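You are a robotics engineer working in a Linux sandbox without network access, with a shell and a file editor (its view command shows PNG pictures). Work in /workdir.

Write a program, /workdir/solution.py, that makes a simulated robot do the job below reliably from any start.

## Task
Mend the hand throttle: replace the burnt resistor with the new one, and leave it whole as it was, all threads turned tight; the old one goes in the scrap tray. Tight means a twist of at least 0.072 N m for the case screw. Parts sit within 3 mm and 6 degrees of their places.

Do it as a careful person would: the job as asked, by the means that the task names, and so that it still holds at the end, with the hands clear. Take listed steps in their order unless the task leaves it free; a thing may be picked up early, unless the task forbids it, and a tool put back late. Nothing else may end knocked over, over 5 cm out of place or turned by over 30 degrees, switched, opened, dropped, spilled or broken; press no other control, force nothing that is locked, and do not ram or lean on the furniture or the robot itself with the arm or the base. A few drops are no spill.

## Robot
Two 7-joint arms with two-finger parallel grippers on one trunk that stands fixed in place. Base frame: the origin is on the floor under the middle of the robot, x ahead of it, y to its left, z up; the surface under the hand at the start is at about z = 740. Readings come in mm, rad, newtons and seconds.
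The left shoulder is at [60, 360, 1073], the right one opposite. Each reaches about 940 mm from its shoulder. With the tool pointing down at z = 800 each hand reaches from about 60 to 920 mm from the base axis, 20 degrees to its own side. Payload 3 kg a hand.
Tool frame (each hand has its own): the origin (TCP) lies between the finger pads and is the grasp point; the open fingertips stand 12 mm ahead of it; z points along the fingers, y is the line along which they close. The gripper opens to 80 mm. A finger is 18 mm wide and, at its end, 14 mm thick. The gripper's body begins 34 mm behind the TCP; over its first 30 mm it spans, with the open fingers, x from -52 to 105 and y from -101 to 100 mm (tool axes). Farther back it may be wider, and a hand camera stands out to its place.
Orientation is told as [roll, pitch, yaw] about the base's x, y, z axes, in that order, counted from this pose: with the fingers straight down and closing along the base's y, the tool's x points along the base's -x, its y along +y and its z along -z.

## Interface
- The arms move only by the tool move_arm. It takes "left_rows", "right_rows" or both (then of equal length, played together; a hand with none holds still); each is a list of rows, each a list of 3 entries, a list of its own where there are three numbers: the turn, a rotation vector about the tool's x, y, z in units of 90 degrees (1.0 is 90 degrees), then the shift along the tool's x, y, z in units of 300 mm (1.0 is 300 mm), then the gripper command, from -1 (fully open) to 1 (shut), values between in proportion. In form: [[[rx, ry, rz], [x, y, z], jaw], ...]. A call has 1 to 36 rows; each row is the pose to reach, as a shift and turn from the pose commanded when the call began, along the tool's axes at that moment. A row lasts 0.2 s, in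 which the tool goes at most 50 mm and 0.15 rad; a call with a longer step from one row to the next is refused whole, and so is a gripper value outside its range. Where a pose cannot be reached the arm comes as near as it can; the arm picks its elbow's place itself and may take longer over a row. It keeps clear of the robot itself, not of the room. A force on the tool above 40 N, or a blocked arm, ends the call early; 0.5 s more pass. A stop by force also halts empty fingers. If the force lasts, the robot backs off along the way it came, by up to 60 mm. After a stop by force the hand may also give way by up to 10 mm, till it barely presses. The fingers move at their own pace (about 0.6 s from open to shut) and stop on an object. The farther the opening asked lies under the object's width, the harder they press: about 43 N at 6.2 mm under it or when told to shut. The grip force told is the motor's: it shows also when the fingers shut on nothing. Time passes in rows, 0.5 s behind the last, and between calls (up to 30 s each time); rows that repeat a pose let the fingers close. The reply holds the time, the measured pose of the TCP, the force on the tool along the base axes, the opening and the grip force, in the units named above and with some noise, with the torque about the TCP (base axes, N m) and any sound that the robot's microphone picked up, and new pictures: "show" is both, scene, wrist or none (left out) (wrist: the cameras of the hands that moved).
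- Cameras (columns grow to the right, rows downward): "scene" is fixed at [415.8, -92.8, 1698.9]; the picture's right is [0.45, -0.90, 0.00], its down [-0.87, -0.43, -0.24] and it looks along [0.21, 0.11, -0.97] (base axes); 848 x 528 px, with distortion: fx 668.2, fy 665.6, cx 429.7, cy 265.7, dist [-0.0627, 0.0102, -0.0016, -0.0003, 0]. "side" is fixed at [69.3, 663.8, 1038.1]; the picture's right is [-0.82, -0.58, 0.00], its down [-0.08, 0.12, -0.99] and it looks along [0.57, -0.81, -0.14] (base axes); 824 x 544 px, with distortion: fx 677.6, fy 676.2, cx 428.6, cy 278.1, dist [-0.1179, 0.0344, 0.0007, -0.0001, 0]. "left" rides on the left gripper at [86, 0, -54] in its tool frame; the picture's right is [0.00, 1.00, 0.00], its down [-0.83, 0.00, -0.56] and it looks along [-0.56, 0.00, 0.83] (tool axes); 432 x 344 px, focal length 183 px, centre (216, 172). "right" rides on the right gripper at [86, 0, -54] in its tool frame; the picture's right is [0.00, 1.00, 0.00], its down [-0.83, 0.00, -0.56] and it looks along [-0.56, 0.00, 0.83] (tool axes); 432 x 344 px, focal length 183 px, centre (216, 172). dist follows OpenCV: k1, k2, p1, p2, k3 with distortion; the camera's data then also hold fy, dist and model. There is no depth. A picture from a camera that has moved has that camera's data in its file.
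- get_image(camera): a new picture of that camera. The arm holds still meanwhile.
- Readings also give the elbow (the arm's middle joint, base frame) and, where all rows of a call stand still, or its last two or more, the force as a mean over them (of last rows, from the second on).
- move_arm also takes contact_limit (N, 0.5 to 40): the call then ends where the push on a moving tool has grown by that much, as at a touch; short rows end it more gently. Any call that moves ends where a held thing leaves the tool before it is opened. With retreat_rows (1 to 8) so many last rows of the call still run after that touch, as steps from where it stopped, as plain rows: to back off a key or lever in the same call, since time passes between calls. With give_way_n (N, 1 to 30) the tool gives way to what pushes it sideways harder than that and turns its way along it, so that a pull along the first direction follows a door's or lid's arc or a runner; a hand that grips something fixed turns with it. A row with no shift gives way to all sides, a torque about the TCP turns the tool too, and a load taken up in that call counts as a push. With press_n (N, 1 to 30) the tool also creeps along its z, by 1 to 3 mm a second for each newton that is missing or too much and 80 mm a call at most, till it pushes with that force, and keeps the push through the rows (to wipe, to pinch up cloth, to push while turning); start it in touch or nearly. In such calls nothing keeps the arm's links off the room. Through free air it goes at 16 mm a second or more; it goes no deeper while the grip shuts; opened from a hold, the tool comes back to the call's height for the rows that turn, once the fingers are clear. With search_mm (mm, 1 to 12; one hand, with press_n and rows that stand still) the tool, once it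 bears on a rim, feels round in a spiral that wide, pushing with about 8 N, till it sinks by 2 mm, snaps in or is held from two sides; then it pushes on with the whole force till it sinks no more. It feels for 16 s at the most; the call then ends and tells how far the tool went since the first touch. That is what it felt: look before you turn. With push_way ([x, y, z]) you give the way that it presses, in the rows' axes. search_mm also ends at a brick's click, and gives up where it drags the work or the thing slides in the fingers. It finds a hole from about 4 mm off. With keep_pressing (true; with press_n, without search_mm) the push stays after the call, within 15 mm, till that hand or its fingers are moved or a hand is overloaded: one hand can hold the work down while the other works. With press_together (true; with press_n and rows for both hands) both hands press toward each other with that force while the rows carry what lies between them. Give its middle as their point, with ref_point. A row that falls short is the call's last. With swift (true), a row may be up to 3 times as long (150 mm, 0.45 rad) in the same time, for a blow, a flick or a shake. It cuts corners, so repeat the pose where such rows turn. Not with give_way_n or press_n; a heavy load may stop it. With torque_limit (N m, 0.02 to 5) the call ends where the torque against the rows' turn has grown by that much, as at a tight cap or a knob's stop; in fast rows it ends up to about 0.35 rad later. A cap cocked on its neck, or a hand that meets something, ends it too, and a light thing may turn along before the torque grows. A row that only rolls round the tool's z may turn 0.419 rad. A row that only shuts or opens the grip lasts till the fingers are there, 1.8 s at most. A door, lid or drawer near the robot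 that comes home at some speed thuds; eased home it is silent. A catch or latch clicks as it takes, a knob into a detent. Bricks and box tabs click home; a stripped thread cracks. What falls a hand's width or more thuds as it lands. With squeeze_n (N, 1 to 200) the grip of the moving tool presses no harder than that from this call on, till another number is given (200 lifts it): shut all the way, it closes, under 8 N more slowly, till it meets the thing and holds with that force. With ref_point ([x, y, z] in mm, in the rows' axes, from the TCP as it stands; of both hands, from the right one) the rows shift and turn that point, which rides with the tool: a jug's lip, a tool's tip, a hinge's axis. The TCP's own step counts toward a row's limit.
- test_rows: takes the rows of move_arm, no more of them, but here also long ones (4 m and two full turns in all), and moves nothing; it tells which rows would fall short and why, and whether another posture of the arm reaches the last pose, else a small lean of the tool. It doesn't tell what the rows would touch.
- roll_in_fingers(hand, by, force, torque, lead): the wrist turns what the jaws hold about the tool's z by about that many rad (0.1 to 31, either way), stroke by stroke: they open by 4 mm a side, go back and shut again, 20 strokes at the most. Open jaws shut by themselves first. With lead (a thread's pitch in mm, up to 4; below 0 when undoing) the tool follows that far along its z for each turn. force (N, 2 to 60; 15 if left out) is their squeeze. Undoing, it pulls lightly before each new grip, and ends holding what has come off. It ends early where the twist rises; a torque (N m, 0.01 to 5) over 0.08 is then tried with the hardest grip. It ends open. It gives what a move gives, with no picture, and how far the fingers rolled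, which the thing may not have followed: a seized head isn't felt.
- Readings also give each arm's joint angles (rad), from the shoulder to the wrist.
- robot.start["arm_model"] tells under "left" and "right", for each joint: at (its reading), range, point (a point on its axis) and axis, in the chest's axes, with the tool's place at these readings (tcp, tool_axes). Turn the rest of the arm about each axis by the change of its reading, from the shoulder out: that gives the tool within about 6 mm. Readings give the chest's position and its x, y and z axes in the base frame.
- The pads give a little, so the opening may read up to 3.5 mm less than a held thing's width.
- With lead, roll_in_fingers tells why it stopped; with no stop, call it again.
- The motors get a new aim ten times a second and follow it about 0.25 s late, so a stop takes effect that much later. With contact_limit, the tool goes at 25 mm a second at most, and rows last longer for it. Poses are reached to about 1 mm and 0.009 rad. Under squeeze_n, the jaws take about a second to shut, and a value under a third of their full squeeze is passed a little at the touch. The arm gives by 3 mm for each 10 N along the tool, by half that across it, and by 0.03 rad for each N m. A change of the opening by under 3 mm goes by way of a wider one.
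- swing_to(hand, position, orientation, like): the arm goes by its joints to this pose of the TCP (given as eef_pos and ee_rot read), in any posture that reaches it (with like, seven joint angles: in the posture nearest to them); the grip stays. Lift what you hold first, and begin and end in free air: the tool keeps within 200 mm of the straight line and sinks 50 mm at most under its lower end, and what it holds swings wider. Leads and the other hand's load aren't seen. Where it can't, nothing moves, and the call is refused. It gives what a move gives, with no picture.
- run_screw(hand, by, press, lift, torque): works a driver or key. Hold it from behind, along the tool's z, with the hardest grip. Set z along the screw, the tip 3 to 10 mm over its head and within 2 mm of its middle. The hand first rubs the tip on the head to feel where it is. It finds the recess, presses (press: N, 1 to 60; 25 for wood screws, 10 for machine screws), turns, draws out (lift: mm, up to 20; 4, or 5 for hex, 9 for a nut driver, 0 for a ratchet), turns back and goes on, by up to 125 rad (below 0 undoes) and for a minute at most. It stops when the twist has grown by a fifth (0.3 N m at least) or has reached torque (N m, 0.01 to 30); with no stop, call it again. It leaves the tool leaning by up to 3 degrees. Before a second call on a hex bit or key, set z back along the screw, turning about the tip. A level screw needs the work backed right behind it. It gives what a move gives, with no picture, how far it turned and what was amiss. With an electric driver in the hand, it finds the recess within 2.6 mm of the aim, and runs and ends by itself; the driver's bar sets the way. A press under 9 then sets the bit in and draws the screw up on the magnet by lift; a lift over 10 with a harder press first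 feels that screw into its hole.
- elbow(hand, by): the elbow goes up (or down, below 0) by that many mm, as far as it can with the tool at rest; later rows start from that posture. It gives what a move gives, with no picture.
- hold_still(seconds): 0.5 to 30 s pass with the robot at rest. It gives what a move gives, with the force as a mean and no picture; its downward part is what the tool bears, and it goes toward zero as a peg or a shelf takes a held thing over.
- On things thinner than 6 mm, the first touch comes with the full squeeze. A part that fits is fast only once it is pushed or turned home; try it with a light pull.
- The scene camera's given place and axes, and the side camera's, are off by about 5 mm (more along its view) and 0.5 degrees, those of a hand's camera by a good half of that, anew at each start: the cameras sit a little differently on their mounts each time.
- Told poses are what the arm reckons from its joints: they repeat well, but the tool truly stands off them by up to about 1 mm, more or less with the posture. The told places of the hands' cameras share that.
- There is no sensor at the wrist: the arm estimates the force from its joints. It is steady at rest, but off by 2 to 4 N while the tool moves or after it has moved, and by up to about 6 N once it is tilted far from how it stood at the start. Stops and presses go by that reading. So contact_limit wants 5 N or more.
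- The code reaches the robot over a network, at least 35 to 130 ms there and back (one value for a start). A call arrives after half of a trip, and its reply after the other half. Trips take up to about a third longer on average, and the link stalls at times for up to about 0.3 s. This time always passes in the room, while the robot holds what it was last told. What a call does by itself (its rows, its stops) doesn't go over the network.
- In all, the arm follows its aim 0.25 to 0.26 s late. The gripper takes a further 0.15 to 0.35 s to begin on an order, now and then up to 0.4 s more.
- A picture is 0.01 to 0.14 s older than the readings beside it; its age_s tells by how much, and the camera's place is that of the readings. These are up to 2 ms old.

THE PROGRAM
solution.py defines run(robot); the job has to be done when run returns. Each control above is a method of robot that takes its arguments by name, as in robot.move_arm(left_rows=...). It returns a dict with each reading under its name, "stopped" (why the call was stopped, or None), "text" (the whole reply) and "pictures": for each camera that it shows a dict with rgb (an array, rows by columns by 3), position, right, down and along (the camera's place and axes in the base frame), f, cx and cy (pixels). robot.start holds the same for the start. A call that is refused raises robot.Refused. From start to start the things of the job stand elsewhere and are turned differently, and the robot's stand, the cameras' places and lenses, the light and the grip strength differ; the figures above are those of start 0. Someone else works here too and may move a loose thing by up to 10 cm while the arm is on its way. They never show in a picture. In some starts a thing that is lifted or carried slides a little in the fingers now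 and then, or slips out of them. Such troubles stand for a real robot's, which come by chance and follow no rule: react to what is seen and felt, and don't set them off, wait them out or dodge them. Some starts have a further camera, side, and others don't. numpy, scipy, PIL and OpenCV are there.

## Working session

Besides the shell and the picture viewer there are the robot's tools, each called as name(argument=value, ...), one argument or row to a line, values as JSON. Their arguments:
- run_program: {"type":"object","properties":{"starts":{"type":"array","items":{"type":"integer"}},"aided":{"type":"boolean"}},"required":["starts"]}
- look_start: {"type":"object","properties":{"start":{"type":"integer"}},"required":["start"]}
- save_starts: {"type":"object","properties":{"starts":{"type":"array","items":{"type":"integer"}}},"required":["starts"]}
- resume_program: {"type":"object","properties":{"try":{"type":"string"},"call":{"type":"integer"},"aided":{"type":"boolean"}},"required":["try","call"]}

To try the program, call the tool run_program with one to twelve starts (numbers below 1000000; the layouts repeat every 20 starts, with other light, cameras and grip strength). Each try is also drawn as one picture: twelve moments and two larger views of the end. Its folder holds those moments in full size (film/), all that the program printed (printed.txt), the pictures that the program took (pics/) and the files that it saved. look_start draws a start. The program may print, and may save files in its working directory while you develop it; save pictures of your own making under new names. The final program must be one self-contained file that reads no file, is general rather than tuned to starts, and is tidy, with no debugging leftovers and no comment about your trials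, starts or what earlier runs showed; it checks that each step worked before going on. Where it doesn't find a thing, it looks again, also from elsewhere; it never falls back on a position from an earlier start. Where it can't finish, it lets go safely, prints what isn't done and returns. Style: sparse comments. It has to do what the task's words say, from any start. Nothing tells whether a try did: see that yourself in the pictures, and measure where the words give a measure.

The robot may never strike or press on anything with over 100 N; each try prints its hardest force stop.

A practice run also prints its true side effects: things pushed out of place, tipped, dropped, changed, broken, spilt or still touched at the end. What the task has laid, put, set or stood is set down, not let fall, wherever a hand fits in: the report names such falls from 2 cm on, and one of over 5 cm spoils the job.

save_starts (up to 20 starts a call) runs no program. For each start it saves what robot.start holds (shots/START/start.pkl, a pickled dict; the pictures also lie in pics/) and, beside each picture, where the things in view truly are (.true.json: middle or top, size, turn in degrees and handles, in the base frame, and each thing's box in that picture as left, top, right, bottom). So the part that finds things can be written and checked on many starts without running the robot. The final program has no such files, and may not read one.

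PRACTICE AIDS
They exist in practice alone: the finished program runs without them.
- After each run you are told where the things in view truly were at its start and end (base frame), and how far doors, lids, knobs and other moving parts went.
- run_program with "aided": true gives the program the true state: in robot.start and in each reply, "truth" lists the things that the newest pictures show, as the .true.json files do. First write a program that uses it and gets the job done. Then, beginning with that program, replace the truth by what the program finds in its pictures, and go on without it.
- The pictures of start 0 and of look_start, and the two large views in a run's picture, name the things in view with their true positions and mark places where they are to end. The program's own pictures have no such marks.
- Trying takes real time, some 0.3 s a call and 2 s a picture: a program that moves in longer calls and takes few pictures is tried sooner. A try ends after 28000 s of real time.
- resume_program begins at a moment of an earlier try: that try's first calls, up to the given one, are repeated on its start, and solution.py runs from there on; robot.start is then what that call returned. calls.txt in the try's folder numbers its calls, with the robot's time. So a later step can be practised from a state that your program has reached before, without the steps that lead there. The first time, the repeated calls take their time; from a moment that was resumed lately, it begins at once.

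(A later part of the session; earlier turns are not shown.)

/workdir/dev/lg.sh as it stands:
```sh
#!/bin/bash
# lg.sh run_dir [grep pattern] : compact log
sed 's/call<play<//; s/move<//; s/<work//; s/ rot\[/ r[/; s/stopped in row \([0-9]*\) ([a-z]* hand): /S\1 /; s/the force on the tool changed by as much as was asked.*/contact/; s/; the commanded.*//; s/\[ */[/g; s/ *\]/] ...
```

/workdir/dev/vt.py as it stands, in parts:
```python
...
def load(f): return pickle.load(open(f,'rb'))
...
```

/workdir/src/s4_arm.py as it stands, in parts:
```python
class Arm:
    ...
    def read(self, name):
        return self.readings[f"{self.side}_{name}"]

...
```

```bash
cd /workdir; dev/lg.sh 021_start1 | awk '/= put_back cover/{f=1} f' | grep -vE "stroke<|roll<" | sed 's/new \[.*screwdriver/drv/' | cut -c1-330 | awk '/= tighten_by_hand/{f=1} f' | sed 's/<tighten_screws<run//; s/<tighten_screws//' | head -90
```

```text
 = tighten_by_hand False t=689 #355
#356 690.3 l go<travel p[630.3 15.4 85.2] r[0.1 0.1 -8.9] F[1.3 0.5 -1.2] op79.5 gf0 q3 0.01 q7 0.39 
VIEW 357 look_at<see_case<find_case<feel_cover drv [608, 321, 794] y50 t88
 FIT see_case<find_case ['throttle'] [357] [586.86 24.61 0.] r0.0 p0.0 y-1.76 m0.92 delta [-2.92 1.28 0.] r0.0 p0.0 y-2.72 
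 = see_case throttle True t=690 #357
#358 692.1 l go<travel p[549.4 -7.2 55.4] r[-0.2 -0.1 -8.9] F[1. -0.3 1.4] op14.8 gf0 q3 0.02 q7 0.50 
#359 692.9 l go<touch p[549.5 -7.5 46.1] r[-0.2 -0.1 -8.9] F[0.5 -0.3 0.4] op14.8 gf0 q3 0.02 q7 0.50 
#360 694.3 l feel<touch p[549.4 -7.3 41.2] r[-0.2 -0.1 -8.9] F[1.2 1.1 0.3] op14.8 gf0 q3 0.02 q7 0.50 ["S4 contact
 = feel 6.00 t=694 #360
 = touch -0.00 t=694 #360
 = feel_cover -0.00 t=694 #360
#361 695.1 l go<head_rise p[549. -6.9 55.2] r[-0.2 -0.2 -8.9] F[1.3 -0.6 0.9] op14.8 gf0 q3 0.02 q7 0.50 
#362 696.3 l grip<head_rise<turn_screw p[549.1 -6.9 55.2] r[-0.2 -0.1 -8.9] F[1.7 -0.1 0.8] op0.0 gf19 q3 0.02 q7 0.50 
#363 697.1 l go<touch p[548.9 -7. 53.6] r[-0.2 -0.1 -8.9] F[1.9 -2.3 -1.2] op0.0 gf19 q3 0.02 q7 0.50 
#364 698.5 l feel<touch p[549.1 -7.2 50.] r[-0.2 -0.1 -8.9] F[0.9 -0.5 0.] op0.0 gf19 q3 0.02 q7 0.50 ["S4 contact
#365 699.7 l feel<touch p[549.1 -7.2 50.] r[-0.2 -0.1 -8.9] F[0.1 -1.2 0.2] op0.0 gf19 q3 0.02 q7 0.50 ["S3 contact
 = feel 9.30 t=700 #365
 = touch 2.30 t=700 #365
#366 700.5 l go<head_rise p[549.1 -7. 54.9] r[-0.2 -0.1 -8.9] F[0.4 -0.8 1.3] op0.0 gf19 q3 0.02 q7 0.50 
 = head_rise 4.80 t=700 #366
#368 703.0 l grip<straddle<spin p[550. -6.9 55.3] r[-0.1 0.1 72.9] F[0. -1. -0.3] op15.1 gf0 q3 -0.25 q7 1.74 
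#369 703.8 l go<straddle p[549.9 -6.9 53.2] r[-0.1 0.1 72.9] F[1.6 -0.1 -0.1] op15.1 gf0 q3 -0.25 q7 1.74 
#370 704.8 l go<straddle p[549.6 -7.9 47.3] r[-0.1 0.1 72.9] F[0.3 1.1 -0.4] op15.1 gf0 q3 -0.24 q7 1.74 
#379 759.6 l grip<spin<turn_screw p[549.3 -8.1 42.7] r[-0.2 0.3 -162.2] F[0. -1. 0.1] op15.4 gf0 q3 0.55 q7 -1.78 
#380 760.3 l go<spin p[549.1 -7.9 52.5] r[-0.2 0.3 -162.2] F[1.5 -0.7 -1.5] op15.4 gf0 q3 0.56 q7 -1.79 
 = spin t=760 #380
#381 761.1 l go<head_rise p[549.1 -7.8 54.6] r[-0.2 0.3 -162.2] F[1.6 -0.3 0.1] op15.4 gf0 q3 0.56 q7 -1.79 
#382 762.1 l grip<head_rise<turn_screw p[549.1 -7.9 54.7] r[-0.2 0.3 -162.2] F[1.1 0.1 -1.3] op0.0 gf18 q3 0.56 q7 -1.79 
#383 762.9 l go<touch p[549. -7.9 53.6] r[-0.2 0.3 -162.2] F[2. 0.3 -0.1] op0.0 gf19 q3 0.56 q7 -1.79 
#384 764.6 l feel<touch p[549.9 -7.7 45.3] r[-0.2 0.3 -162.2] F[-0.1 -0.1 0.9] op0.0 gf19 q3 0.55 q7 -1.79 ["S6 contact
 = feel 4.60 t=765 #384
 = touch -2.40 t=765 #384
#385 765.4 l go<head_rise p[550.3 -7. 55.5] r[-0.2 -0.2 -162.2] F[1.5 -0.2 1.] op0.0 gf19 q3 0.57 q7 -1.80 
 = head_rise 0.10 t=765 #385
 = turn_screw t=765 #385
#387 768.6 l grip<straddle<tighten_by_hand p[549.4 -7.7 55.2] r[-0.1 0. -5.8] F[1.2 -0.4 0.7] op15.1 gf0 q3 0.07 q7 0.59 
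#388 769.4 l go<straddle p[549.5 -7.9 48.9] r[-0.1 0. -5.8] F[0.4 0.5 0.8] op15.1 gf0 q3 0.07 q7 0.59 
#389 770.3 l go<straddle p[549.4 -7.2 42.5] r[-0.1 0.1 -5.8] F[1.7 -2.2 0.1] op15.1 gf0 q3 0.07 q7 0.59 
#390 802.9 l call<tool<tighten_by_hand p[550.1 -7.3 42.7] r[-0.3 0. -169.1] F[1.6 -0.5 -1.1] op14.5 gf0 q3 0.58 q7 -1.89 ['fingers rolled: 6.004', 'strokes: 5']
#391 803.7 l go<tighten_by_hand p[550.1 -7.3 56.8] r[0.2 0.1 -169.1] F[1.3 -0.6 1.1] op14.5 gf0 q3 0.60 q7 -1.90 
 = tighten_by_hand False t=804 #391
#392 804.9 l go<travel p[550. -7.8 129.9] r[0.2 0.2 -169.1] F[1.8 -0.7 -1.6] op14.5 gf0 q3 0.70 q7 -1.97 
#393 805.7 l call<tool<tuck_elbow<use p[550.1 -7.4 129.7] r[0.1 0.1 -169.1] F[0. 0.2 -0.3] op14.5 gf0 q3 0.68 q7 -1.98 
#394 810.7 l go<travel p[626.6 13.7 85.1] r[-0.3 -0.2 -11.7] F[1.4 -0.6 1.4] op79.8 gf0 q3 0.14 q7 0.42 
VIEW 395 look_at<see_case<find_case drv [607, 321, 794] y34 t88
 FIT see_case<find_case ['throttle'] [395] [588.3 24.44 0.] r0.0 p0.0 y-1.91 m0.94 delta [1.45 -0.13 0.] r0.0 p0.0 y-0.15 
 = see_case throttle True t=811 #395
#396 813.4 l go<travel p[637.4 302.7 200.3] r[-0.2 -0.3 -1.9] F[-1.2 -2.4 0.9] op79.8 gf0 q3 0.01 q7 0.07 
VIEW 397 look_at<overview<find_driver drv [607, 321, 794] y34 t88; case [598, 20, 757] y-92; tray [608, -213, 757] y-20
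 SPOT find_driver screwdriver [([604.0, 319.0], 0, 0.66)]
#398 816.9 l go<travel p[602.9 294.2 150.2] r[0.2 -0.1 -91.9] F[0.7 0.6 0.1] op79.8 gf0 q3 0.17 q7 -1.44 
VIEW 399 look_at<find_driver drv [607, 321, 794] y34 t88; case [598, 20, 757] y-92; tray [608, -213, 757] y-20
#400 819.9 l go<travel p[629.4 317.7 150.2] r[0.1 -0.2 -1.9] F[-0.1 -0.4 -1.4] op79.8 gf0 q3 -0.06 q7 0.03 
VIEW 401 look_at<find_driver drv [607, 321, 794] y34 t88; case [598, 20, 757] y-92; tray [608, -213, 757] y-20
 FIT find_driver [] [399, 401] [605.15 319.29 74.] r-0.9 p1.8 y-0.01 m0.63 delta [1.49 -0. 0.] r-0.9 p1.8 y-0.01 
 = find_driver [602.87 318.08 0.05] r-0.9 p1.8 y-0.01 t=820 #401
#402 821.6 l go<travel p[604.2 319.5 119.5] r[0.2 -0.1 -2.] F[2.2 -1.4 -0.1] op59.7 gf0 q3 -0.05 q7 0.02 
#403 822.6 l go<travel p[605. 318.6 104.6] r[0.1 -0.1 -2.] F[-0.7 -0.3 1.] op59.7 gf0 q3 -0.05 q7 0.02 
#404 823.3 l go<pinch p[604.8 319.6 89.8] r[0.1 -0.2 -2.] F[0.9 0.2 1.4] op59.7 gf0 q3 -0.05 q7 0.02 
#405 825.3 l feel<pinch p[604.8 319.2 74.2] r[0.1 -0.1 -2.] F[-1.3 0.3 0.9] op59.7 gf0 q3 -0.05 q7 0.02 
 = feel 0.02 t=825 #405
#406 827.0 l grip<pinch p[605.8 319.4 74.5] r[0. 0.1 -2.] F[2. -2.2 1.5] op31.9 gf24 q3 -0.04 q7 0.01 
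 = pinch t=827 #406
#407 829.4 l go p[605.6 319. 134.5] r[0. 0.1 -2.] F[2.1 -0.4 -0.7] op31.6 gf24 q3 -0.05 q7 0.02 
VIEW 408 tighten_screws<run<run drv [607, 321, 854] y35 t88; case [598, 20, 757] y-92; tray [608, -213, 757] y-20
 FIT find_tip [] [408] [602.67 317.68 60.05] r-0.9 p1.8 y-0.01 m0.00 delta [0. 0. 0.] r0.0 p0.0 y0.00 
 FIT find_tip [] [408] [596.67 317.68 60.23] r-0.9 p1.8 y-0.01 m0.00 delta [0. 0. 0.] r0.0 p0.0 y0.00 
 FIT find_tip [] [408] [610.55 312.41 59.89] r-0.9 p1.8 y-0.01 m0.77 delta [1.89 -5.26 0.] r0.0 p0.0 y0.00 
 = find_tip t=829 #408
#409 831.9 l go<travel p[603.4 100.2 125.1] r[-0.2 0. -2.] F[0.2 0.5 -1.6] op31.6 gf24 q3 0.05 q7 0.43 
VIEW 410 hover<tighten_with_driver drv [605, 102, 844] y33 t88; case [598, 20, 757] y-92; tray [608, -213, 757] y-20
 FIT find_tip<tighten_with_driver [] [410] [608.64 93.19 50.55] r-5.1 p-4.1 y-1.82 m0.85 delta [0.16 -0.18 0.] r0.0 p0.0 y0.00 
 FIT find_tip<tighten_with_driver [] [410] [602.51 93.57 50.09] r-5.1 p-4.1 y-1.82 m0.00 delta [0. 0. 0.] r0.0 p0.0 y0.00 
 FIT find_tip<tighten_with_driver [] [410] [609.01 92.55 50.63] r-5.1 p-4.1 y-1.82 m0.92 delta [-5.45 -0.82 0.] r0.0 p0.0 y0.00 
 = find_tip t=832 #410
#411 833.0 l go<travel p[621.9 66.3 124.6] r[-0.1 0.1 -2.] F[1.5 -1.6 -3.1] op31.6 gf24 q3 0.06 q7 0.47 
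VIEW 412 hover<tighten_with_driver drv [624, 68, 844] y35 t88; case [598, 20, 757] y-92; tray [608, -213, 757] y-20
#413 834.1 l go<travel p[621.6 66.8 113.8] r[-0.2 0. -2.] F[1.4 -0.4 0.4] op31.6 gf24 q3 0.05 q7 0.47 
VIEW 414 hover<tighten_with_driver drv [623, 69, 833] y34 t88; case [598, 20, 757] y-92; tray [608, -213, 757] y-20
#415 854.2 l call<tool<tighten_with_driver p[626.9 61.1 104.7] r[3.6 2.4 -54.9] F[0.3 -0.1 -0.2] op31.6 gf24 q3 0.18 q7 -0.29 ['turned: 0.0', 'stopped: the twist has grown']
#416 855.0 l go<tighten_with_driver p[626.4 61.2 118.6] r[3.6 2.5 -54.9] F[-0.2 0.5 1.7] op31.6 gf23 q3 0.18 q7 -0.29 
#417 857.2 l go<travel p[602.2 100.7 124.9] r[0.2 -0.2 -2.] F[1. 0. -0.5] op31.6 gf23 q3 0.06 q7 0.45 
VIEW 418 hover<tighten_with_driver drv [604, 103, 844] y51 t87; case [598, 21, 757] y-91; tray [608, -213, 757] y-20
 FIT find_tip<tighten_with_driver [] [418] [607.01 95.11 50.17] r-5.3 p-4.7 y-1.81 m0.92 delta [-1.18 1.52 -0.] r0.0 p0.0 y0.00 
 FIT find_tip<tighten_with_driver [] [418] [606.98 95.1 50.16] r-5.3 p-4.7 y-1.81 m0.92 delta [4.79 1.51 -0.] r0.0 p0.0 y0.00 
 FIT find_tip<tighten_with_driver [] [418] [613.46 94.11 50.77] r-5.3 p-4.7 y-1.81 m0.46 delta [-0.67 0.72 -0.] r0.0 p0.0 y0.00 
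 = find_tip t=857 #418
#419 858.3 l go<travel p[622.8 64.7 124.7] r[0.3 -0.2 -2.1] F[1. -1.2 0.] op31.6 gf23 q3 0.07 q7 0.48 
VIEW 420 hover<tighten_with_driver drv [625, 67, 844] y52 t87; case [598, 21, 757] y-91; tray [608, -213, 757] y-20
#421 859.4 l go<travel p[622.8 64.5 113.7] r[0.1 0. -1.8] F[1.5 -0.7 -0.2] op31.6 gf23 q3 0.07 q7 0.49 
```

```bash
cd /workdir && for s in 1 7 8; do echo "== $s"; dev/lg.sh 021_start$s | grep -E "tool<tighten|return_driver|find_driver \[|= tighten_by" | grep -v VIEW | sed 's/<tighten_screws<run//; s/<tighten_screws//; s/call<tool<//; s/ q3.*q7 [^ ]*//' | cut -c1-260; done; for s in 0 11 12 13 14 15 16; do echo "== $s"; dev/lg.sh 021_start$s | grep -E "tool<tighten" | sed 's/.*gf/gf/' | cut -c1-200; done; dev/lg.sh 021_start1 | grep tuck | head -8 | cut -c1-220
```

```text
== 1
#354 687.8 l tighten_by_hand p[625.8 59.4 42.5] r[0.1 0.2 20.] F[1.3 -0.1 -1.4] op14.5 gf0 ['fingers rolled: 6.004', 'strokes: 5']
 = tighten_by_hand False t=689 #355
#390 802.9 l tighten_by_hand p[550.1 -7.3 42.7] r[-0.3 0. -169.1] F[1.6 -0.5 -1.1] op14.5 gf0 ['fingers rolled: 6.004', 'strokes: 5']
 = tighten_by_hand False t=804 #391
 = find_driver [602.87 318.08 0.05] r-0.9 p1.8 y-0.01 t=820 #401
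#415 854.2 l tighten_with_driver p[626.9 61.1 104.7] r[3.6 2.4 -54.9] F[0.3 -0.1 -0.2] op31.6 gf24 ['turned: 0.0', 'stopped: the twist has grown']
#423 873.6 l tighten_with_driver p[626.3 58.9 104.6] r[4.2 2.7 -64.9] F[-0.8 -1.8 0.1] op31.3 gf23 ['turned: 0.0', 'stopped: the twist has grown']
#431 893.6 l tighten_with_driver p[627.9 57.8 104.7] r[3.4 3.4 -72.9] F[-0.6 0.6 1.2] op31.3 gf23 ['turned: 0.0', 'stopped: the twist has grown']
 FIT find_tip<return_driver [] [434] [602.16 319.74 59.96] r-3.4 p-3.3 y-1.69 m0.69 delta [-0.51 1.04 0.] r0.0 p0.0 y0.00 
 FIT find_tip<return_driver [] [434] [596.65 318.86 59.7] r-3.4 p-3.3 y-1.69 m0.00 delta [0. 0. 0.] r0.0 p0.0 y0.00 
 FIT find_tip<return_driver [] [434] [608.62 318.51 60.39] r-3.4 p-3.3 y-1.69 m0.00 delta [0. 0. 0.] r0.0 p0.0 y0.00 
 FIT return_driver [] [434] [608.49 314.22 0.] r0.0 p0.0 y0.00 m1.00 delta [5.09 -4.15 0.] r0.0 p0.0 y0.00 
#435 897.9 l go<return_driver p[608. 314.4 118.3] r[3. 2.8 -1.6] F[2.5 0.2 -0.4] op31.3 gf23 
#439 905.0 l grip<let_go<return_driver p[608.5 314. 74.8] r[2.9 2.8 -1.7] F[-0.6 0. 1.7] op51.3 gf0 
 = return_driver t=907 #440
== 7
#380 685.2 l tighten_by_hand p[677.1 112.4 42.1] r[0.2 0.3 -77.7] F[-0.4 0. 0.2] op14.6 gf0 ['fingers rolled: 1.484', 'strokes: 3', 'stopped: the twist at the wrist rose to the torque asked for']
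 = tighten_by_hand True t=686 #381
#416 811.0 l tighten_by_hand p[602.4 43.4 43.] r[0.4 0.5 22.] F[-1.6 -0.7 0.3] op14.6 gf0 ['fingers rolled: 6.004', 'strokes: 7']
 = tighten_by_hand False t=812 #417
 = find_driver [654.9 369.78 0.04] r-0.6 p1.9 y-0.01 t=823 #425
#439 856.1 l tighten_with_driver p[601.8 44. 103.4] r[5.1 2.5 -76.4] F[-0.6 -0.8 0.6] op31.3 gf24 ['turned: 0.087', 'stopped: the twist has grown']
#447 877.3 l tighten_with_driver p[601.2 43.1 103.3] r[5.3 2.6 -85.5] F[-0.2 -1.2 0.2] op31.3 gf23 ['turned: 0.0', 'stopped: the twist has grown']
#455 892.9 l tighten_with_driver p[602.1 42.8 103.3] r[4.7 2.8 -6.1] F[-0.8 0.3 1.3] op31.3 gf23 ['turned: 0.0', 'stopped: the twist has grown']
 FIT find_tip<return_driver [] [458] [655.04 373.64 59.28] r-4.0 p-4.0 y-0.44 m0.77 delta [-0.18 2.98 -0.] r0.0 p0.0 y0.00 
 FIT find_tip<return_driver [] [458] [649.2 370.71 59.08] r-4.0 p-4.0 y-0.44 m0.00 delta [0. 0. 0.] r0.0 p0.0 y0.00 
 FIT find_tip<return_driver [] [458] [661.17 370.62 59.92] r-4.0 p-4.0 y-0.44 m0.00 delta [0. 0. 0.] r0.0 p0.0 y0.00 
 FIT return_driver [] [458] [660.56 365.53 0.] r0.0 p0.0 y0.00 m1.00 delta [5.1 -4.43 0.] r0.0 p0.0 y0.00 
#459 897.9 l go<return_driver p[660.4 365.2 115.9] r[1.9 3.9 -0.9] F[-0.3 -0.6 -0.7] op31.1 gf23 
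#463 904.9 l grip<let_go<return_driver p[660.6 365.3 72.7] r[2. 3.8 -0.9] F[-0.6 -1.2 0.4] op51.0 gf0 
 = return_driver t=906 #464
== 8
#379 740.9 l tighten_by_hand p[728.4 112.1 42.2] r[-0.1 0.7 40.8] F[-0.2 2. 0.5] op14.9 gf0 ['fingers rolled: 6.004', 'strokes: 8']
 = tighten_by_hand False t=742 #380
#416 890.8 l tighten_by_hand p[648.9 43.6 42.5] r[-0.4 0.9 46.2] F[0.9 1.5 -1.] op15.5 gf0 ['fingers rolled: 6.004', 'strokes: 8']
 = tighten_by_hand False t=892 #417
 = find_driver [703.35 369.91 0.03] r-0.4 p1.6 y-0.01 t=903 #425
#439 935.2 l tighten_with_driver p[726.1 111.2 104.1] r[4. 4.1 -38.1] F[-0.6 1.1 0.6] op31.4 gf22 ['turned: 0.087', 'stopped: the twist has grown']
#447 953.0 l tighten_with_driver p[726. 111.4 104.1] r[3.5 3.6 -46.5] F[-0.9 0.8 1.5] op31.4 gf22 ['turned: 0.0', 'stopped: the twist has grown']
#455 971.3 l tighten_with_driver p[726.2 110.4 103.9] r[4. 3.7 -54.1] F[0.8 0.8 1.7] op31.4 gf22 ['turned: 0.0', 'stopped: the twist has grown']
 FIT find_tip<return_driver [] [458] [705.54 373.4 60.65] r-3.5 p-4.3 y-2.73 m0.85 delta [-0.66 3.41 0.] r0.0 p0.0 y0.00 
 FIT find_tip<return_driver [] [458] [700.05 370.26 60.45] r-3.5 p-4.3 y-2.73 m0.00 delta [0. 0. 0.] r0.0 p0.0 y0.00 
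 FIT find_tip<return_driver [] [458] [712. 369.69 61.36] r-3.5 p-4.3 y-2.73 m0.00 delta [0. 0. 0.] r0.0 p0.0 y0.00 
 FIT return_driver [] [458] [709.14 366.86 0.] r0.0 p0.0 y0.00 m1.00 delta [5.3 -3.18 0.] r0.0 p0.0 y0.00 
#459 975.8 l go<return_driver p[710. 366.6 116.7] r[0.9 4.3 -3.] F[0.4 1.1 0.4] op31.0 gf22 
#463 982.8 l grip<let_go<return_driver p[709.5 367.1 74.9] r[0.9 4.2 -2.9] F[0.5 1.1 0.7] op51.2 gf0 
 = return_driver t=984 #464
== 0
gf0 q3 0.08 q7 0.39 ['fingers rolled: 0.209', 'strokes: 2', 'stopped: the twist at the wrist rose to the torque asked for']
gf0 q3 0.16 q7 0.53 ['fingers rolled: 0.035', 'strokes: 2', 'stopped: the twist at the wrist rose to the torque asked for']
== 11
gf0 q3 0.02 q7 0.15 ['fingers rolled: 0.384', 'strokes: 2', 'stopped: the twist at the wrist rose to the torque asked for']
gf0 q3 0.08 q7 0.39 ['fingers rolled: 0.314', 'strokes: 2', 'stopped: the twist at the wrist rose to the torque asked for']
== 12
gf0 q3 -0.05 q7 0.32 ['fingers rolled: 0.384', 'strokes: 2', 'stopped: the twist at the wrist rose to the torque asked for']
gf0 q3 0.32 q7 -0.78 ['fingers rolled: 3.857', 'strokes: 4', 'stopped: the twist at the wrist rose to the torque asked for']
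== 13
gf0 q3 0.09 q7 0.28 ['fingers rolled: 0.035', 'strokes: 2', 'stopped: the twist at the wrist rose to the torque asked for']
gf0 q3 0.19 q7 0.21 ['fingers rolled: 0.524', 'strokes: 2', 'stopped: the twist at the wrist rose to the torque asked for']
== 14
gf0 q3 -0.17 q7 0.56 ['fingers rolled: 0.035', 'strokes: 2', 'stopped: the twist at the wrist rose to the torque asked for']
gf0 q3 -0.06 q7 0.41 ['fingers rolled: 0.384', 'strokes: 2', 'stopped: the twist at the wrist rose to the torque asked for']
== 15
gf0 q3 0.20 q7 -0.68 ['fingers rolled: 2.426', 'strokes: 3', 'stopped: the twist at the wrist rose to the torque asked for']
gf0 q3 -0.09 q7 1.16 ['fingers rolled: 4.276', 'strokes: 7', 'stopped: the twist at the wrist rose to the torque asked for']
== 16
gf0 q3 0.27 q7 -1.09 ['fingers rolled: 4.922', 'strokes: 5', 'stopped: the twist at the wrist rose to the torque asked for']
gf0 q3 0.07 q7 0.32 ['fingers rolled: 0.209', 'strokes: 2', 'stopped: the twist at the wrist rose to the torque asked for']
#96 240.6 l call<tool<tuck_elbow<use<locate p[553.4 -10.1 130.7] r[0. 0.2 144.1] F[-0.8 -2. 0.7] op0.0 gf19 q3 0.59 q7 -2.85 
#159 331.9 l call<tool<tuck_elbow<use<locate p[517.5 66.8 129.6] r[0.1 0.2 169.] F[0.4 -0.7 -0.1] op13.3 gf0 q3 0.53 q7 -2.56 
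#241 456.2 l call<tool<tuck_elbow<use<locate p[659.2 25.6 130.3] r[-0.1 0.1 -178.8] F[1. 0. -1.1] op57.4 gf0 q3 0.56 q7 -2.34 
#275 505.8 l call<tool<tuck_elbow<use<locate p[605.4 38.6 129.3] r[0. 0. 169.3] F[0. 0.7 0.6] op13.3 gf0 q3 0.46 q7 -2.58 
#393 805.7 l call<tool<tuck_elbow<use<tighten_screws p[550.1 -7.4 129.7] r[0.1 0.1 -169.1] F[0. 0.2 -0.3] op14.5 gf0 q3 0.68 q7 -1.98 
```

```bash
cd /workdir && cat > dev/scr.py <<'E'
import pickle,sys,re,numpy as np
for run in sys.argv[1:]:
    V=pickle.load(open(f'/workdir/runs/{run}/views.pkl','rb'))
    log=open(f'/workdir/runs/{run}/log.txt').read()
    m=re.search(r'= put_back cover.*#(\d+)',log)
    if not m: continue
    n0=int(m[1])-15; ev=[]
    for d in V:
        if d['n']<n0: continue
        S=sorted([t for t in d['truth'] if t['name']=='case screw'],key=lambda t:-t['centre'][0]); C=[t for t in d['truth'] if t['name']=='throttle cover']
        if C: ev.append((d['n'],' '.join(f"{'A' if t['centre'][0]>C[0]['centre'][0] else 'B'}{(t['yaw']-C[0]['yaw']+180)%360-180:.0f}/{t['centre'][2]-700:.0f}" for t in S)))
    for l in log.split('\n'):
        m=re.match(r"#(\d+) .*tool<tighten.*\['(.*)\]",l)
        if m: ev.append((int(m[1]),'<'+m[2].replace("'",'').replace('fingers ','').replace('the twist at the wrist rose to the torque asked for','T').replace('stopped: ','')+'>'))
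    gf=max(int(x) for x in re.findall(r' gf(\d+)',log)); out=[]
    for n,e in sorted(ev):
        if not out or out[-1]!=e: out.append(e)
    print(run,'gf',gf,' | '.join(out))
E
python3 dev/scr.py 021_start{0,1,7,8,11,12,13,14,15,16}
```

```text
021_start0 gf 44 A89/76 B81/76 | <rolled: 0.209, strokes: 2, T> | A63/71 B81/76 | <rolled: 0.035, strokes: 2, T> | A63/71 B55/71
021_start1 gf 25 A75/76 B84/76 | <rolled: 6.004, strokes: 5> | A59/71 B84/76 | <rolled: 6.004, strokes: 5> | A59/71 B67/71 | <turned: 0.0, the twist has grown> | A47/71 B67/71 | <turned: 0.0, the twist has grown> | A39/71 B67/71 | <turned: 0.0, the twist has grown> | A32/71 B68/71
021_start7 gf 24 A62/76 B49/76 | <rolled: 1.484, strokes: 3, T> | A45/71 B48/76 | <rolled: 6.004, strokes: 7> | A46/71 B32/71 | <turned: 0.087, the twist has grown> | A46/71 B25/71 | <turned: 0.0, the twist has grown> | A46/71 B15/71 | <turned: 0.0, the twist has grown> | A46/71 B6/71
021_start8 gf 23 A-2/76 B45/76 | <rolled: 6.004, strokes: 8> | A-17/71 B46/76 | <rolled: 6.004, strokes: 8> | A-17/71 B30/71 | <turned: 0.087, the twist has grown> | A-23/71 B29/71 | <turned: 0.0, the twist has grown> | A-31/71 B30/71 | <turned: 0.0, the twist has grown> | A-42/71 B30/71
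021_start11 gf 31 A79/76 B81/76 | <rolled: 0.384, strokes: 2, T> | A56/71 B80/76 | <rolled: 0.314, strokes: 2, T> | A56/71 B59/71
021_start12 gf 36 A81/76 B93/76 | <rolled: 0.384, strokes: 2, T> | A65/71 B93/76 | <rolled: 3.857, strokes: 4, T> | A65/71 B71/71
021_start13 gf 29 A75/76 B57/76 | <rolled: 0.035, strokes: 2, T> | A54/71 B58/76 | <rolled: 0.524, strokes: 2, T> | A54/71 B37/71
021_start14 gf 39 A108/76 B48/76 | <rolled: 0.035, strokes: 2, T> | A88/71 B48/76 | <rolled: 0.384, strokes: 2, T> | A89/71 B26/71
021_start15 gf 22 A-11/76 B95/76 | <rolled: 2.426, strokes: 3, T> | A-28/71 B95/76 | <rolled: 4.276, strokes: 7, T> | A-27/71 B77/71
021_start16 gf 33 A0/76 B80/76 | <rolled: 4.922, strokes: 5, T> | A-20/71 B81/76 | <rolled: 0.209, strokes: 2, T> | A-20/71 B62/71
```

```bash
cd /workdir && dev/lg.sh 021_start10 | grep -E "^ = (head_rise|feel_cover|turn_screw|undo|pick|set_down|lower|measure|see_case|has_slid|choose)|TROUBLE|VIEW|lifted|left the|S[0-9]" | grep -v "contact$" | python3 -c "
import sys,re
for l in sys.stdin:
    l=l.rstrip()
    if l.startswith('VIEW'):
        h=l.split(' ',3); l=' '.join(h[:2])+' '+h[2][:28]+' '+'; '.join(t for t in (h[3] if len(h)>3 else '').split('; ') if t.split(' ')[0] in ('screw','cover','case'))
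    print(l[:210])" | sed -n 10,90p
```

```text
VIEW 40 look_at<see_case<find_case<f cover [455, 71, 767] y-90; screw [477, 111, 771] y-90; screw [403, 42, 771] y-90; case [449, 71, 757] y-90
 = see_case throttle True t=66 #40
 = feel_cover -0.01 t=70 #43
 = head_rise -0.00 t=75 #48
 = head_rise 3.70 t=154 #70
VIEW 73 look_at<see_case<find_case<f cover [456, 70, 767] y-91; screw [479, 111, 776] y-125; screw [404, 43, 771] y-91; case [450, 71, 757] y-91
 = see_case throttle True t=161 #73
 = feel_cover 0.19 t=164 #76
 = head_rise 4.50 t=170 #82
 = head_rise 4.80 t=194 #96
 = turn_screw t=194 #96
VIEW 100 look_at<see_case<find_case<f cover [457, 71, 767] y-89; screw [478, 112, 776] y-33; screw [406, 42, 771] y-89; case [451, 71, 757] y-89
 = see_case throttle True t=198 #100
 = feel_cover 0.10 t=202 #103
 = head_rise -0.20 t=208 #108
 = head_rise 3.60 t=284 #130
VIEW 133 look_at<see_case<find_case<f cover [458, 71, 767] y-89; screw [479, 112, 776] y-33; screw [407, 42, 776] y63; case [452, 71, 757] y-89
 = see_case throttle True t=291 #133
 = feel_cover -0.11 t=295 #136
 = head_rise 4.80 t=300 #142
 = head_rise 4.30 t=324 #156
 = turn_screw t=324 #156
 = undo_screws t=324 #156
VIEW 160 look_at<see_case<measure<loc cover [459, 71, 767] y-88; screw [480, 112, 776] y-32; screw [408, 41, 776] y63; case [453, 71, 757] y-89
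 = see_case throttle True t=330 #160
VIEW 162 look_at<measure<locate<bring cover [459, 71, 767] y-88; screw [480, 112, 776] y-32; screw [408, 41, 776] y63; case [453, 71, 757] y-89
VIEW 164 look_at<measure<locate<bring cover [459, 71, 767] y-88; screw [480, 112, 776] y-32; screw [408, 41, 776] y63; case [453, 71, 757] y-89
 = measure cover [444.36 74.85 0.] r0.0 p0.0 y1.49 m0.89 t=336 #164
 = choose_grip cover [442.11 46.18 33.5] [0. -0. 9.] w39 t=336 #164
VIEW 166 look_at<overview<free_place< cover [459, 71, 767] y-88; screw [480, 112, 776] y-32; screw [408, 41, 776] y63; case [453, 71, 757] y-89
VIEW 168 look_at<free_place<bring<tak cover [459, 71, 767] y-88; screw [480, 112, 776] y-32; screw [408, 41, 776] y63; case [453, 71, 757] y-89
 = pick cover t=350 #173
VIEW 174 lifted<bring<take_cover_off< cover [459, 70, 785] y-88; screw [481, 111, 790] y-33 t9; screw [408, 40, 790] y63 t9; case [452, 72, 770] y-89 t9
 FIT lifted<bring ['case'] [174] [444.98 77.5 0.] r0.0 p0.0 y1.28 m0.36 delta [0.69 2.64 0.] r0.0 p0.0 y-0.23
 FIT lifted<bring ['case'] [174] [443.46 77.03 12.82] r0.0 p0.0 y0.77 m0.58 delta [-0.84 2.21 0.] r0.0 p0.0 y-0.74
#176 353.9 l lower<lifted p[442. 46.5 33.8] r[0.1 -0.2 8.9] F[0.8 -0.3 0.2] op38.7 gf32 q3 0.20 q7 1.05
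 = lower True t=354 #176
VIEW 180 look_at<see_case<measure<loc cover [459, 71, 767] y-88; screw [481, 112, 776] y-33; screw [408, 42, 776] y63; case [453, 71, 757] y-89
 = see_case throttle True t=358 #180
VIEW 182 look_at<measure<locate<bring cover [459, 71, 767] y-88; screw [481, 112, 776] y-33; screw [408, 42, 776] y63; case [453, 71, 757] y-89
VIEW 184 look_at<measure<locate<bring cover [459, 71, 767] y-88; screw [481, 112, 776] y-33; screw [408, 42, 776] y63; case [453, 71, 757] y-89
 = measure cover [444.65 74.96 0.52] r1.2 p-0.1 y1.61 m0.72 t=364 #184
VIEW 186 look_at<see_case<find_case<f cover [459, 71, 767] y-88; screw [481, 112, 776] y-33; screw [408, 42, 776] y63; case [453, 71, 757] y-89
 = see_case throttle True t=366 #186
 = feel_cover 0.60 t=370 #189
 = head_rise 4.50 t=376 #195
 = head_rise 3.50 t=405 #210
VIEW 213 look_at<see_case<find_case<f cover [459, 72, 767] y-91; screw [482, 112, 776] y-34; screw [407, 44, 776] y62; case [453, 72, 757] y-90
 = see_case throttle True t=411 #213
 = feel_cover 0.40 t=415 #216
 = head_rise 4.59 t=421 #222
 = head_rise 4.89 t=444 #236
 = turn_screw t=444 #236
VIEW 238 look_at<see_case<find_case<f cover [458, 70, 767] y-90; screw [481, 110, 776] y-35; screw [406, 42, 776] y61; case [452, 70, 757] y-90
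 = see_case throttle True t=446 #238
 = feel_cover 0.49 t=450 #241
 = head_rise 4.60 t=456 #247
 = head_rise 4.60 t=480 #261
 = turn_screw t=480 #261
 = undo_screws t=480 #261
 = choose_grip cover [440.91 45.59 33.5] [0. -0. 7.] w39 t=480 #261
VIEW 263 look_at<overview<free_place< cover [459, 71, 767] y-89; screw [480, 112, 776] y-33; screw [408, 42, 776] y63; case [453, 71, 757] y-89
VIEW 265 look_at<free_place<bring<tak cover [459, 71, 767] y-89; screw [480, 112, 776] y-33; screw [408, 42, 776] y63; case [453, 71, 757] y-89
 = pick cover t=493 #270
VIEW 271 lifted<bring<take_cover_off< cover [459, 69, 785] y-90; screw [481, 109, 790] y-34 t9; screw [408, 40, 790] y62 t9; case [451, 71, 770] y-90 t9
 FIT lifted<bring ['case'] [271] [445.07 76.24 0.] r0.0 p0.0 y-0.17 m0.35 delta [1.1 2.05 0.] r0.0 p0.0 y-0.07
 FIT lifted<bring ['case'] [271] [443.28 76.51 12.76] r0.0 p0.0 y-0.50 m0.73 delta [-0.68 2.32 0.] r0.0 p0.0 y-0.40
#273 496.4 l lower<lifted p[441. 45.9 33.6] r[0.1 0. 7.5] F[-0.4 -0.2 0.4] op38.7 gf32 q3 0.10 q7 0.92
 = lower True t=496 #273
VIEW 277 look_at<see_case<measure<loc cover [459, 70, 767] y-90; screw [482, 110, 776] y-35; screw [407, 42, 776] y62; case [454, 70, 757] y-91
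 = see_case throttle True t=500 #277
VIEW 279 look_at<measure<locate<bring cover [459, 70, 767] y-90; screw [482, 110, 776] y-35; screw [407, 42, 776] y62; case [454, 70, 757] y-91
VIEW 281 look_at<measure<locate<bring cover [459, 70, 767] y-90; screw [482, 110, 776] y-35; screw [407, 42, 776] y62; case [454, 70, 757] y-91
 = measure cover [444.66 74.47 0.61] r0.8 p-0.1 y0.03 m0.70 t=506 #281
VIEW 283 look_at<see_case<find_case<f cover [459, 70, 767] y-90; screw [482, 110, 776] y-35; screw [407, 42, 776] y62; case [454, 70, 757] y-91
 = see_case throttle True t=508 #283
 = feel_cover 0.59 t=513 #286
 = head_rise 4.60 t=518 #292
 = head_rise 4.80 t=542 #306
 = turn_screw t=542 #306
VIEW 308 look_at<see_case<find_case<f cover [459, 70, 767] y-90; screw [481, 110, 776] y-34; screw [406, 42, 776] y62; case [453, 70, 757] y-90
```

```bash
cd /workdir && dev/lg.sh 021_start10 | grep -E "^#" | awk -F'[# ]' '($2>=49 && $2<=96)|| ($2>=196 && $2<=210)' | sed 's/<turn_screw//; s/<undo_screws//; s/\["S.*//' | cut -c1-140; echo; dev/lg.sh 021_start12 | grep -E "^#|head_rise [0-9-]" | awk -F'[# ]' '($2>=40 && $2<=64)' | sed 's/<turn_screw//; s/<undo_screws//; s/\["S.*//' | cut -c1-140
```

```text
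#49 77.9 l roll<spin p[478.2 110.5 55.4] r[0. 0.1 108.4] F[0.3 -0.3 -0.9] op0.0 gf25 q3 1.07 q7 -3.09 
#50 78.9 l grip<straddle<spin p[478.3 111.1 55.3] r[0. 0.1 108.6] F[0.1 1.3 -1.6] op15.0 gf0 q3 1.07 q7 -3.08 
#51 79.7 l go<straddle p[477.8 110.9 48.] r[0.1 0. 108.6] F[-0.8 -0.6 -0.9] op15.0 gf0 q3 1.05 q7 -3.07 
#52 80.6 l go<straddle p[477.8 110.7 42.8] r[0. 0. 108.6] F[0.1 -0.7 -0.5] op15.0 gf0 q3 1.03 q7 -3.07 
#53 87.5 l stroke<spin p[477.7 110.2 43.2] r[-0.2 0. 108.3] F[0.7 0.1 0.] op15.3 gf0 q3 1.04 q7 -3.06 
#54 94.5 l stroke<spin p[477.6 110.5 43.8] r[-0.1 0.3 108.4] F[0.5 -1.6 -0.1] op15.3 gf0 q3 1.05 q7 -3.06 
#55 101.8 l stroke<spin p[478.4 110.6 44.7] r[-0.2 0. 108.4] F[1.5 -1.1 -0.6] op15.3 gf0 q3 1.05 q7 -3.06 
#56 108.8 l stroke<spin p[477.7 109.8 44.7] r[0.2 0. 108.1] F[-0.3 -0.6 -1.4] op15.3 gf0 q3 1.06 q7 -3.07 
#57 116.1 l stroke<spin p[477.8 109.9 45.2] r[-0.2 0. 108.4] F[-0.2 0.1 -0.5] op15.3 gf0 q3 1.06 q7 -3.06 
#58 123.3 l stroke<spin p[477.9 109.7 46.2] r[-0.1 0.3 108.] F[1.4 -0.9 -0.8] op15.3 gf0 q3 1.07 q7 -3.06 
#59 130.6 l stroke<spin p[477.8 110.1 46.5] r[-0.2 0.2 108.3] F[1.4 -0.6 -1.1] op15.3 gf0 q3 1.08 q7 -3.05 
#60 137.4 l stroke<spin p[477.6 110.9 47.3] r[-0.1 0.1 108.1] F[-0.7 -0.2 -1.8] op15.3 gf0 q3 1.08 q7 -3.06 
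#61 144.5 l stroke<spin p[477.6 110.4 46.9] r[-0.1 0. 108.] F[0.6 -0.7 -0.9] op14.8 gf0 q3 1.08 q7 -3.06 
#62 146.9 l stroke<spin p[477.9 110.5 47.3] r[-0.2 -0.1 147.1] F[0.3 -0.8 -0.4] op14.8 gf0 q3 1.03 q7 -2.40 
#63 147.6 l grip<spin p[477.8 110.4 47.3] r[-0.2 -0.1 147.1] F[0.1 -0.8 -0.5] op14.8 gf0 q3 1.03 q7 -2.40 
#64 148.4 l go<spin p[478.1 110.3 57.1] r[-0.2 0. 147.1] F[0.8 -1.2 -1.6] op14.8 gf0 q3 1.06 q7 -2.42 
#65 149.1 l go<head_rise p[477.5 110.2 54.8] r[-0.2 -0.1 147.1] F[0.7 -1. -0.9] op14.8 gf0 q3 1.06 q7 -2.42 
#66 150.3 l grip<head_rise p[477.6 110.2 54.8] r[-0.2 -0.1 147.1] F[1. -0.8 -0.7] op0.0 gf25 q3 1.06 q7 -2.42 
#67 151.0 l go<touch p[477.7 110.2 53.7] r[-0.2 -0.1 147.1] F[1.8 -1.4 -0.9] op0.0 gf25 q3 1.05 q7 -2.41 
#68 152.3 l feel<touch p[477.8 110.5 48.9] r[-0.2 -0.1 147.1] F[1.4 0.1 -1.3] op0.0 gf25 q3 1.04 q7 -2.41 
#69 153.4 l feel<touch p[477.8 110.4 48.9] r[-0.1 -0.1 147.1] F[1.3 -0.1 -1.5] op0.0 gf25 q3 1.04 q7 -2.41 
#70 154.2 l go<head_rise p[477.8 110.4 54.9] r[-0.2 -0.1 147.] F[-0.5 0. -2.3] op0.0 gf24 q3 1.05 q7 -2.42 
#71 159.2 l go<travel p[480.1 74.8 85.] r[-0.4 -0.3 -49.3] F[-0.1 -0.7 -1.8] op79.8 gf0 q3 0.71 q7 0.13 
#72 160.8 l go<travel p[480.6 65.7 84.9] r[-0.4 0.2 -9.9] F[0.6 -0.3 -1.1] op79.8 gf0 q3 0.59 q7 0.76 
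#74 162.3 l go<travel p[479.2 111. 55.1] r[0.1 -0.2 -10.4] F[1.9 0.2 -0.7] op15.3 gf0 q3 0.51 q7 0.74 
#75 163.0 l go<touch p[479. 110.7 46.1] r[0.1 -0.2 -10.4] F[1.6 -0.8 -0.7] op15.3 gf0 q3 0.48 q7 0.76 
#76 164.5 l feel<touch p[479.2 110. 41.4] r[0.1 -0.2 -10.5] F[0.1 0.2 -0.1] op15.3 gf0 q3 0.47 q7 0.76 
#77 165.2 l go<head_rise p[479.6 110.4 54.3] r[-0.2 0.2 -10.5] F[0.5 -0.9 -3.2] op15.3 gf0 q3 0.51 q7 0.72 
#78 166.4 l grip<head_rise p[479.6 110.4 54.5] r[-0.2 0.3 -10.5] F[0.3 -0.8 -3.] op0.0 gf22 q3 0.52 q7 0.72 
#79 167.1 l go<touch p[479.4 110.3 53.6] r[-0.2 0.3 -10.5] F[0.3 -0.9 -2.2] op0.0 gf22 q3 0.51 q7 0.72 
#80 168.3 l feel<touch p[479.7 110.1 49.9] r[-0.2 0.3 -10.5] F[1.1 -0.6 -1.] op0.0 gf22 q3 0.50 q7 0.73 
#81 169.5 l feel<touch p[479.8 110.1 49.9] r[-0.2 0.3 -10.5] F[0.7 -1.2 -1.1] op0.0 gf22 q3 0.50 q7 0.73 
#82 170.3 l go<head_rise p[479.7 110.1 54.9] r[0.1 -0.2 -10.5] F[0.8 -0.7 -2.7] op0.0 gf22 q3 0.50 q7 0.73 
#83 173.0 l roll<spin p[479.6 109.9 55.2] r[-0.2 0.2 107.1] F[0.7 0.8 -0.3] op0.0 gf22 q3 1.09 q7 -3.10 
#84 174.2 l grip<straddle<spin p[479.6 110. 55.1] r[-0.2 0.1 107.3] F[0.8 0.7 -0.6] op15.0 gf0 q3 1.09 q7 -3.10 
#85 174.9 l go<straddle p[479.4 110.2 53.4] r[-0.2 0.1 107.2] F[1.5 0.7 -1.] op15.0 gf0 q3 1.08 q7 -3.09 
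#86 175.8 l go<straddle p[479.8 110.3 47.1] r[-0.2 0.1 107.2] F[0.8 -0.9 -0.7] op15.0 gf0 q3 1.06 q7 -3.09 
#87 183.2 l stroke<spin p[479.9 110.6 47.5] r[0. 0. 107.] F[-0.7 0.2 -0.7] op15.5 gf0 q3 1.07 q7 -3.09 
#88 187.5 l stroke<spin p[480. 109.8 48.1] r[0. 0.2 34.9] F[0.7 -0.2 -1.3] op15.5 gf0 q3 0.37 q7 1.44 
#89 188.2 l grip<spin p[479.9 109.9 48.] r[0. 0.2 34.9] F[0.7 -0.2 -1.6] op15.5 gf0 q3 0.37 q7 1.44 
#90 189.0 l go<spin p[479.8 110.6 57.6] r[0. 0.1 34.9] F[0.2 -0.6 0.2] op15.5 gf0 q3 0.39 q7 1.42 
#91 189.7 l go<head_rise p[479.9 110.6 55.6] r[0. 0.2 34.9] F[0.7 -1.1 -0.2] op15.5 gf0 q3 0.38 q7 1.42 
#92 190.7 l grip<head_rise p[480. 110.7 55.1] r[0. 0.2 34.9] F[0.5 -0.7 -0.4] op0.0 gf22 q3 0.38 q7 1.42 
#93 191.4 l go<touch p[479.5 110.5 53.4] r[0. 0.2 34.9] F[-0.3 -0.6 0.1] op0.0 gf22 q3 0.38 q7 1.42 
#94 192.6 l feel<touch p[479.5 110.3 50.3] r[0. 0.2 34.9] F[0.2 -1.4 -0.2] op0.0 gf21 q3 0.37 q7 1.43 
#95 193.7 l feel<touch p[479.6 110.3 50.2] r[0. 0.2 34.9] F[0.2 -1.7 -0.7] op0.0 gf22 q3 0.37 q7 1.43 
#96 194.4 l go<head_rise p[479.7 110.7 55.4] r[0. 0.1 34.9] F[0.3 -0.8 -2.1] op0.0 gf22 q3 0.38 q7 1.42 
#196 378.7 l roll<spin p[482.5 110.8 56.] r[0.1 0.1 118.6] F[0.7 -0.6 -1.] op0.0 gf22 q3 0.93 q7 -3.00 
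#197 379.8 l grip<straddle<spin p[481.7 111.1 55.1] r[0.1 0. 118.9] F[-0.5 -0.2 -1.3] op15.0 gf0 q3 0.93 q7 -3.00 
#198 380.6 l go<straddle p[481.3 111.1 52.9] r[0.2 0. 118.9] F[-0.4 -0.3 -1.] op15.0 gf0 q3 0.92 q7 -3.00 
#199 381.5 l go<straddle p[482.5 111.4 47.8] r[0.1 0. 118.9] F[-0.9 -0.9 -0.5] op15.0 gf0 q3 0.91 q7 -2.99 
#200 388.3 l stroke<spin p[481.8 110.6 48.7] r[-0.1 0. 118.5] F[0.5 0. -0.2] op15.5 gf0 q3 0.90 q7 -3.00 
#201 395.0 l stroke<spin p[482. 110.8 48.5] r[0. 0. 118.7] F[0.3 -0.2 -1.5] op15.5 gf0 q3 0.90 q7 -2.99 
#202 397.2 l stroke<spin p[482.7 111.2 48.1] r[0.2 -0.1 142.5] F[0.1 -0.2 -0.1] op14.6 gf0 q3 0.85 q7 -2.62 
#203 397.9 l grip<spin p[482.7 111.1 48.1] r[0.2 -0.1 142.5] F[0.2 0. 0.1] op14.6 gf0 q3 0.85 q7 -2.62 
#204 398.7 l go<spin p[482.3 111.4 57.9] r[0.2 -0.1 142.5] F[1.7 -0.1 -2.] op14.6 gf0 q3 0.88 q7 -2.64 
#205 399.4 l go<head_rise p[482. 110.9 55.7] r[0.2 -0.1 142.5] F[1.6 0.5 -0.6] op14.6 gf0 q3 0.87 q7 -2.63 
#206 400.6 l grip<head_rise p[481.4 110.7 55.7] r[-0.3 0.2 142.5] F[2.2 0.2 -1.4] op0.0 gf25 q3 0.87 q7 -2.62 
#207 401.3 l go<touch p[481.4 111. 53.8] r[-0.3 0.2 142.5] F[1.9 -0.2 -1.1] op0.0 gf25 q3 0.86 q7 -2.62 
#208 402.7 l feel<touch p[481.8 110.9 49.3] r[-0.3 0.2 142.5] F[1.8 -0.5 -1.2] op0.0 gf25 q3 0.84 q7 -2.61 
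#209 403.8 l feel<touch p[481.7 111. 49.3] r[-0.3 0.1 142.5] F[1.9 -1. -0.2] op0.0 gf25 q3 0.84 q7 -2.61 
#210 404.6 l go<head_rise p[481.2 111.1 55.] r[-0.3 0.2 142.5] F[1. -0.7 -2.2] op0.0 gf25 q3 0.86 q7 -2.62 

#40 69.5 l feel<touch p[627.5 111.2 45.3] r[-0.1 0. -10.4] F[-0.6 -0.2 -1.2] op0.0 gf27 q3 0.23 q7 0.39 
#41 70.2 l go<head_rise p[627.2 111.6 54.6] r[-0.1 0. -10.4] F[0.9 -1. -1.4] op0.0 gf27 q3 0.23 q7 0.39 
#42 72.8 l roll<spin p[627.9 111.7 55.7] r[0. 0.1 126.5] F[-1.4 1.3 -2.1] op0.0 gf28 q3 0.87 q7 -3.10 
#43 73.9 l grip<straddle<spin p[627.3 111.9 55.2] r[0.1 0.1 127.3] F[-0.4 -0.2 -2.6] op15.0 gf0 q3 0.87 q7 -3.09 
#44 74.7 l go<straddle p[627.4 112. 48.5] r[0.1 0.1 127.3] F[0.7 -1.1 -0.7] op15.0 gf0 q3 0.86 q7 -3.09 
#45 75.7 l go<straddle p[627.3 110.9 42.8] r[0.1 0.1 127.3] F[-1.1 0.1 -0.3] op15.0 gf0 q3 0.85 q7 -3.08 
#46 82.8 l stroke<spin p[627.1 111.4 43.6] r[-0.2 0. 126.6] F[-0.2 0.3 -1.3] op15.6 gf0 q3 0.85 q7 -3.09 
#47 89.8 l stroke<spin p[627.1 111.9 44.1] r[-0.2 -0.1 126.7] F[0. -0.1 0.1] op15.4 gf0 q3 0.86 q7 -3.08 
#48 97.1 l stroke<spin p[627.6 111.4 45.4] r[0. 0. 126.8] F[1.6 -0.8 -0.9] op14.6 gf0 q3 0.86 q7 -3.09 
#49 104.2 l stroke<spin p[627.3 111.2 45.1] r[-0.2 -0.4 126.6] F[-0.1 -2.2 -0.7] op15.4 gf0 q3 0.85 q7 -3.09 
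#50 111.4 l stroke<spin p[627.3 111.6 46.] r[-0.3 -0.1 126.7] F[0. 0.3 -1.2] op15.4 gf0 q3 0.86 q7 -3.08 
#51 118.6 l stroke<spin p[627.4 110.2 47.1] r[-0.2 -0.1 126.5] F[0.5 0.5 -0.4] op15.4 gf0 q3 0.88 q7 -3.08 
#52 125.8 l stroke<spin p[626.8 110.9 47.2] r[-0.2 -0.3 126.9] F[1.2 -0.1 -1.2] op15.2 gf0 q3 0.87 q7 -3.08 
#53 132.9 l stroke<spin p[627.2 111. 48.4] r[-0.2 -0.3 126.5] F[0.1 0.2 -0.1] op15.6 gf0 q3 0.88 q7 -3.09 
#54 139.9 l stroke<spin p[627.2 111.3 48.3] r[-0.4 -0.1 126.5] F[0.1 0.7 -0.9] op15.4 gf0 q3 0.88 q7 -3.08 
#55 142.6 l stroke<spin p[627.7 111.3 47.9] r[-0.2 -0.1 152.1] F[-0.2 -0.1 -2.4] op14.6 gf0 q3 0.82 q7 -2.67 
#56 143.3 l grip<spin p[627.7 111.3 48.] r[-0.2 -0.1 152.1] F[-0.4 -0.6 -2.4] op14.6 gf0 q3 0.82 q7 -2.67 
#57 144.1 l go<spin p[627.3 111.2 58.1] r[-0.3 -0.1 152.1] F[-0.1 -0.6 -2.] op14.6 gf0 q3 0.84 q7 -2.68 
#58 144.8 l go<head_rise p[627.4 111.6 55.3] r[-0.2 -0.1 152.1] F[0.7 -0.4 -0.9] op14.6 gf0 q3 0.83 q7 -2.67 
#59 145.8 l grip<head_rise p[627.4 111.6 55.2] r[-0.2 -0.1 152.1] F[0.6 -0.8 -0.8] op0.0 gf27 q3 0.83 q7 -2.67 
#60 146.6 l go<touch p[627.6 111.3 53.7] r[-0.2 -0.1 152.1] F[0.4 -2. -0.1] op0.0 gf27 q3 0.83 q7 -2.67 
#61 148.1 l feel<touch p[627.9 111.2 50.] r[-0.2 -0.1 152.1] F[-0.6 -1.6 -1.2] op0.0 gf27 q3 0.82 q7 -2.67 
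#62 149.3 l feel<touch p[627.9 110.9 50.] r[-0.2 -0.2 152.1] F[0.4 -1.2 -1.1] op0.0 gf28 q3 0.82 q7 -2.67 
#63 150.1 l go<head_rise p[627.1 111.1 54.8] r[-0.3 -0.1 152.1] F[-0.5 -2. -0.3] op0.0 gf28 q3 0.83 q7 -2.67 
#64 151.2 l go<travel p[627.2 111.9 130.3] r[-0.2 -0.1 152.1] F[0.3 -1.8 -0.2] op0.0 gf27 q3 0.95 q7 -2.74 
```

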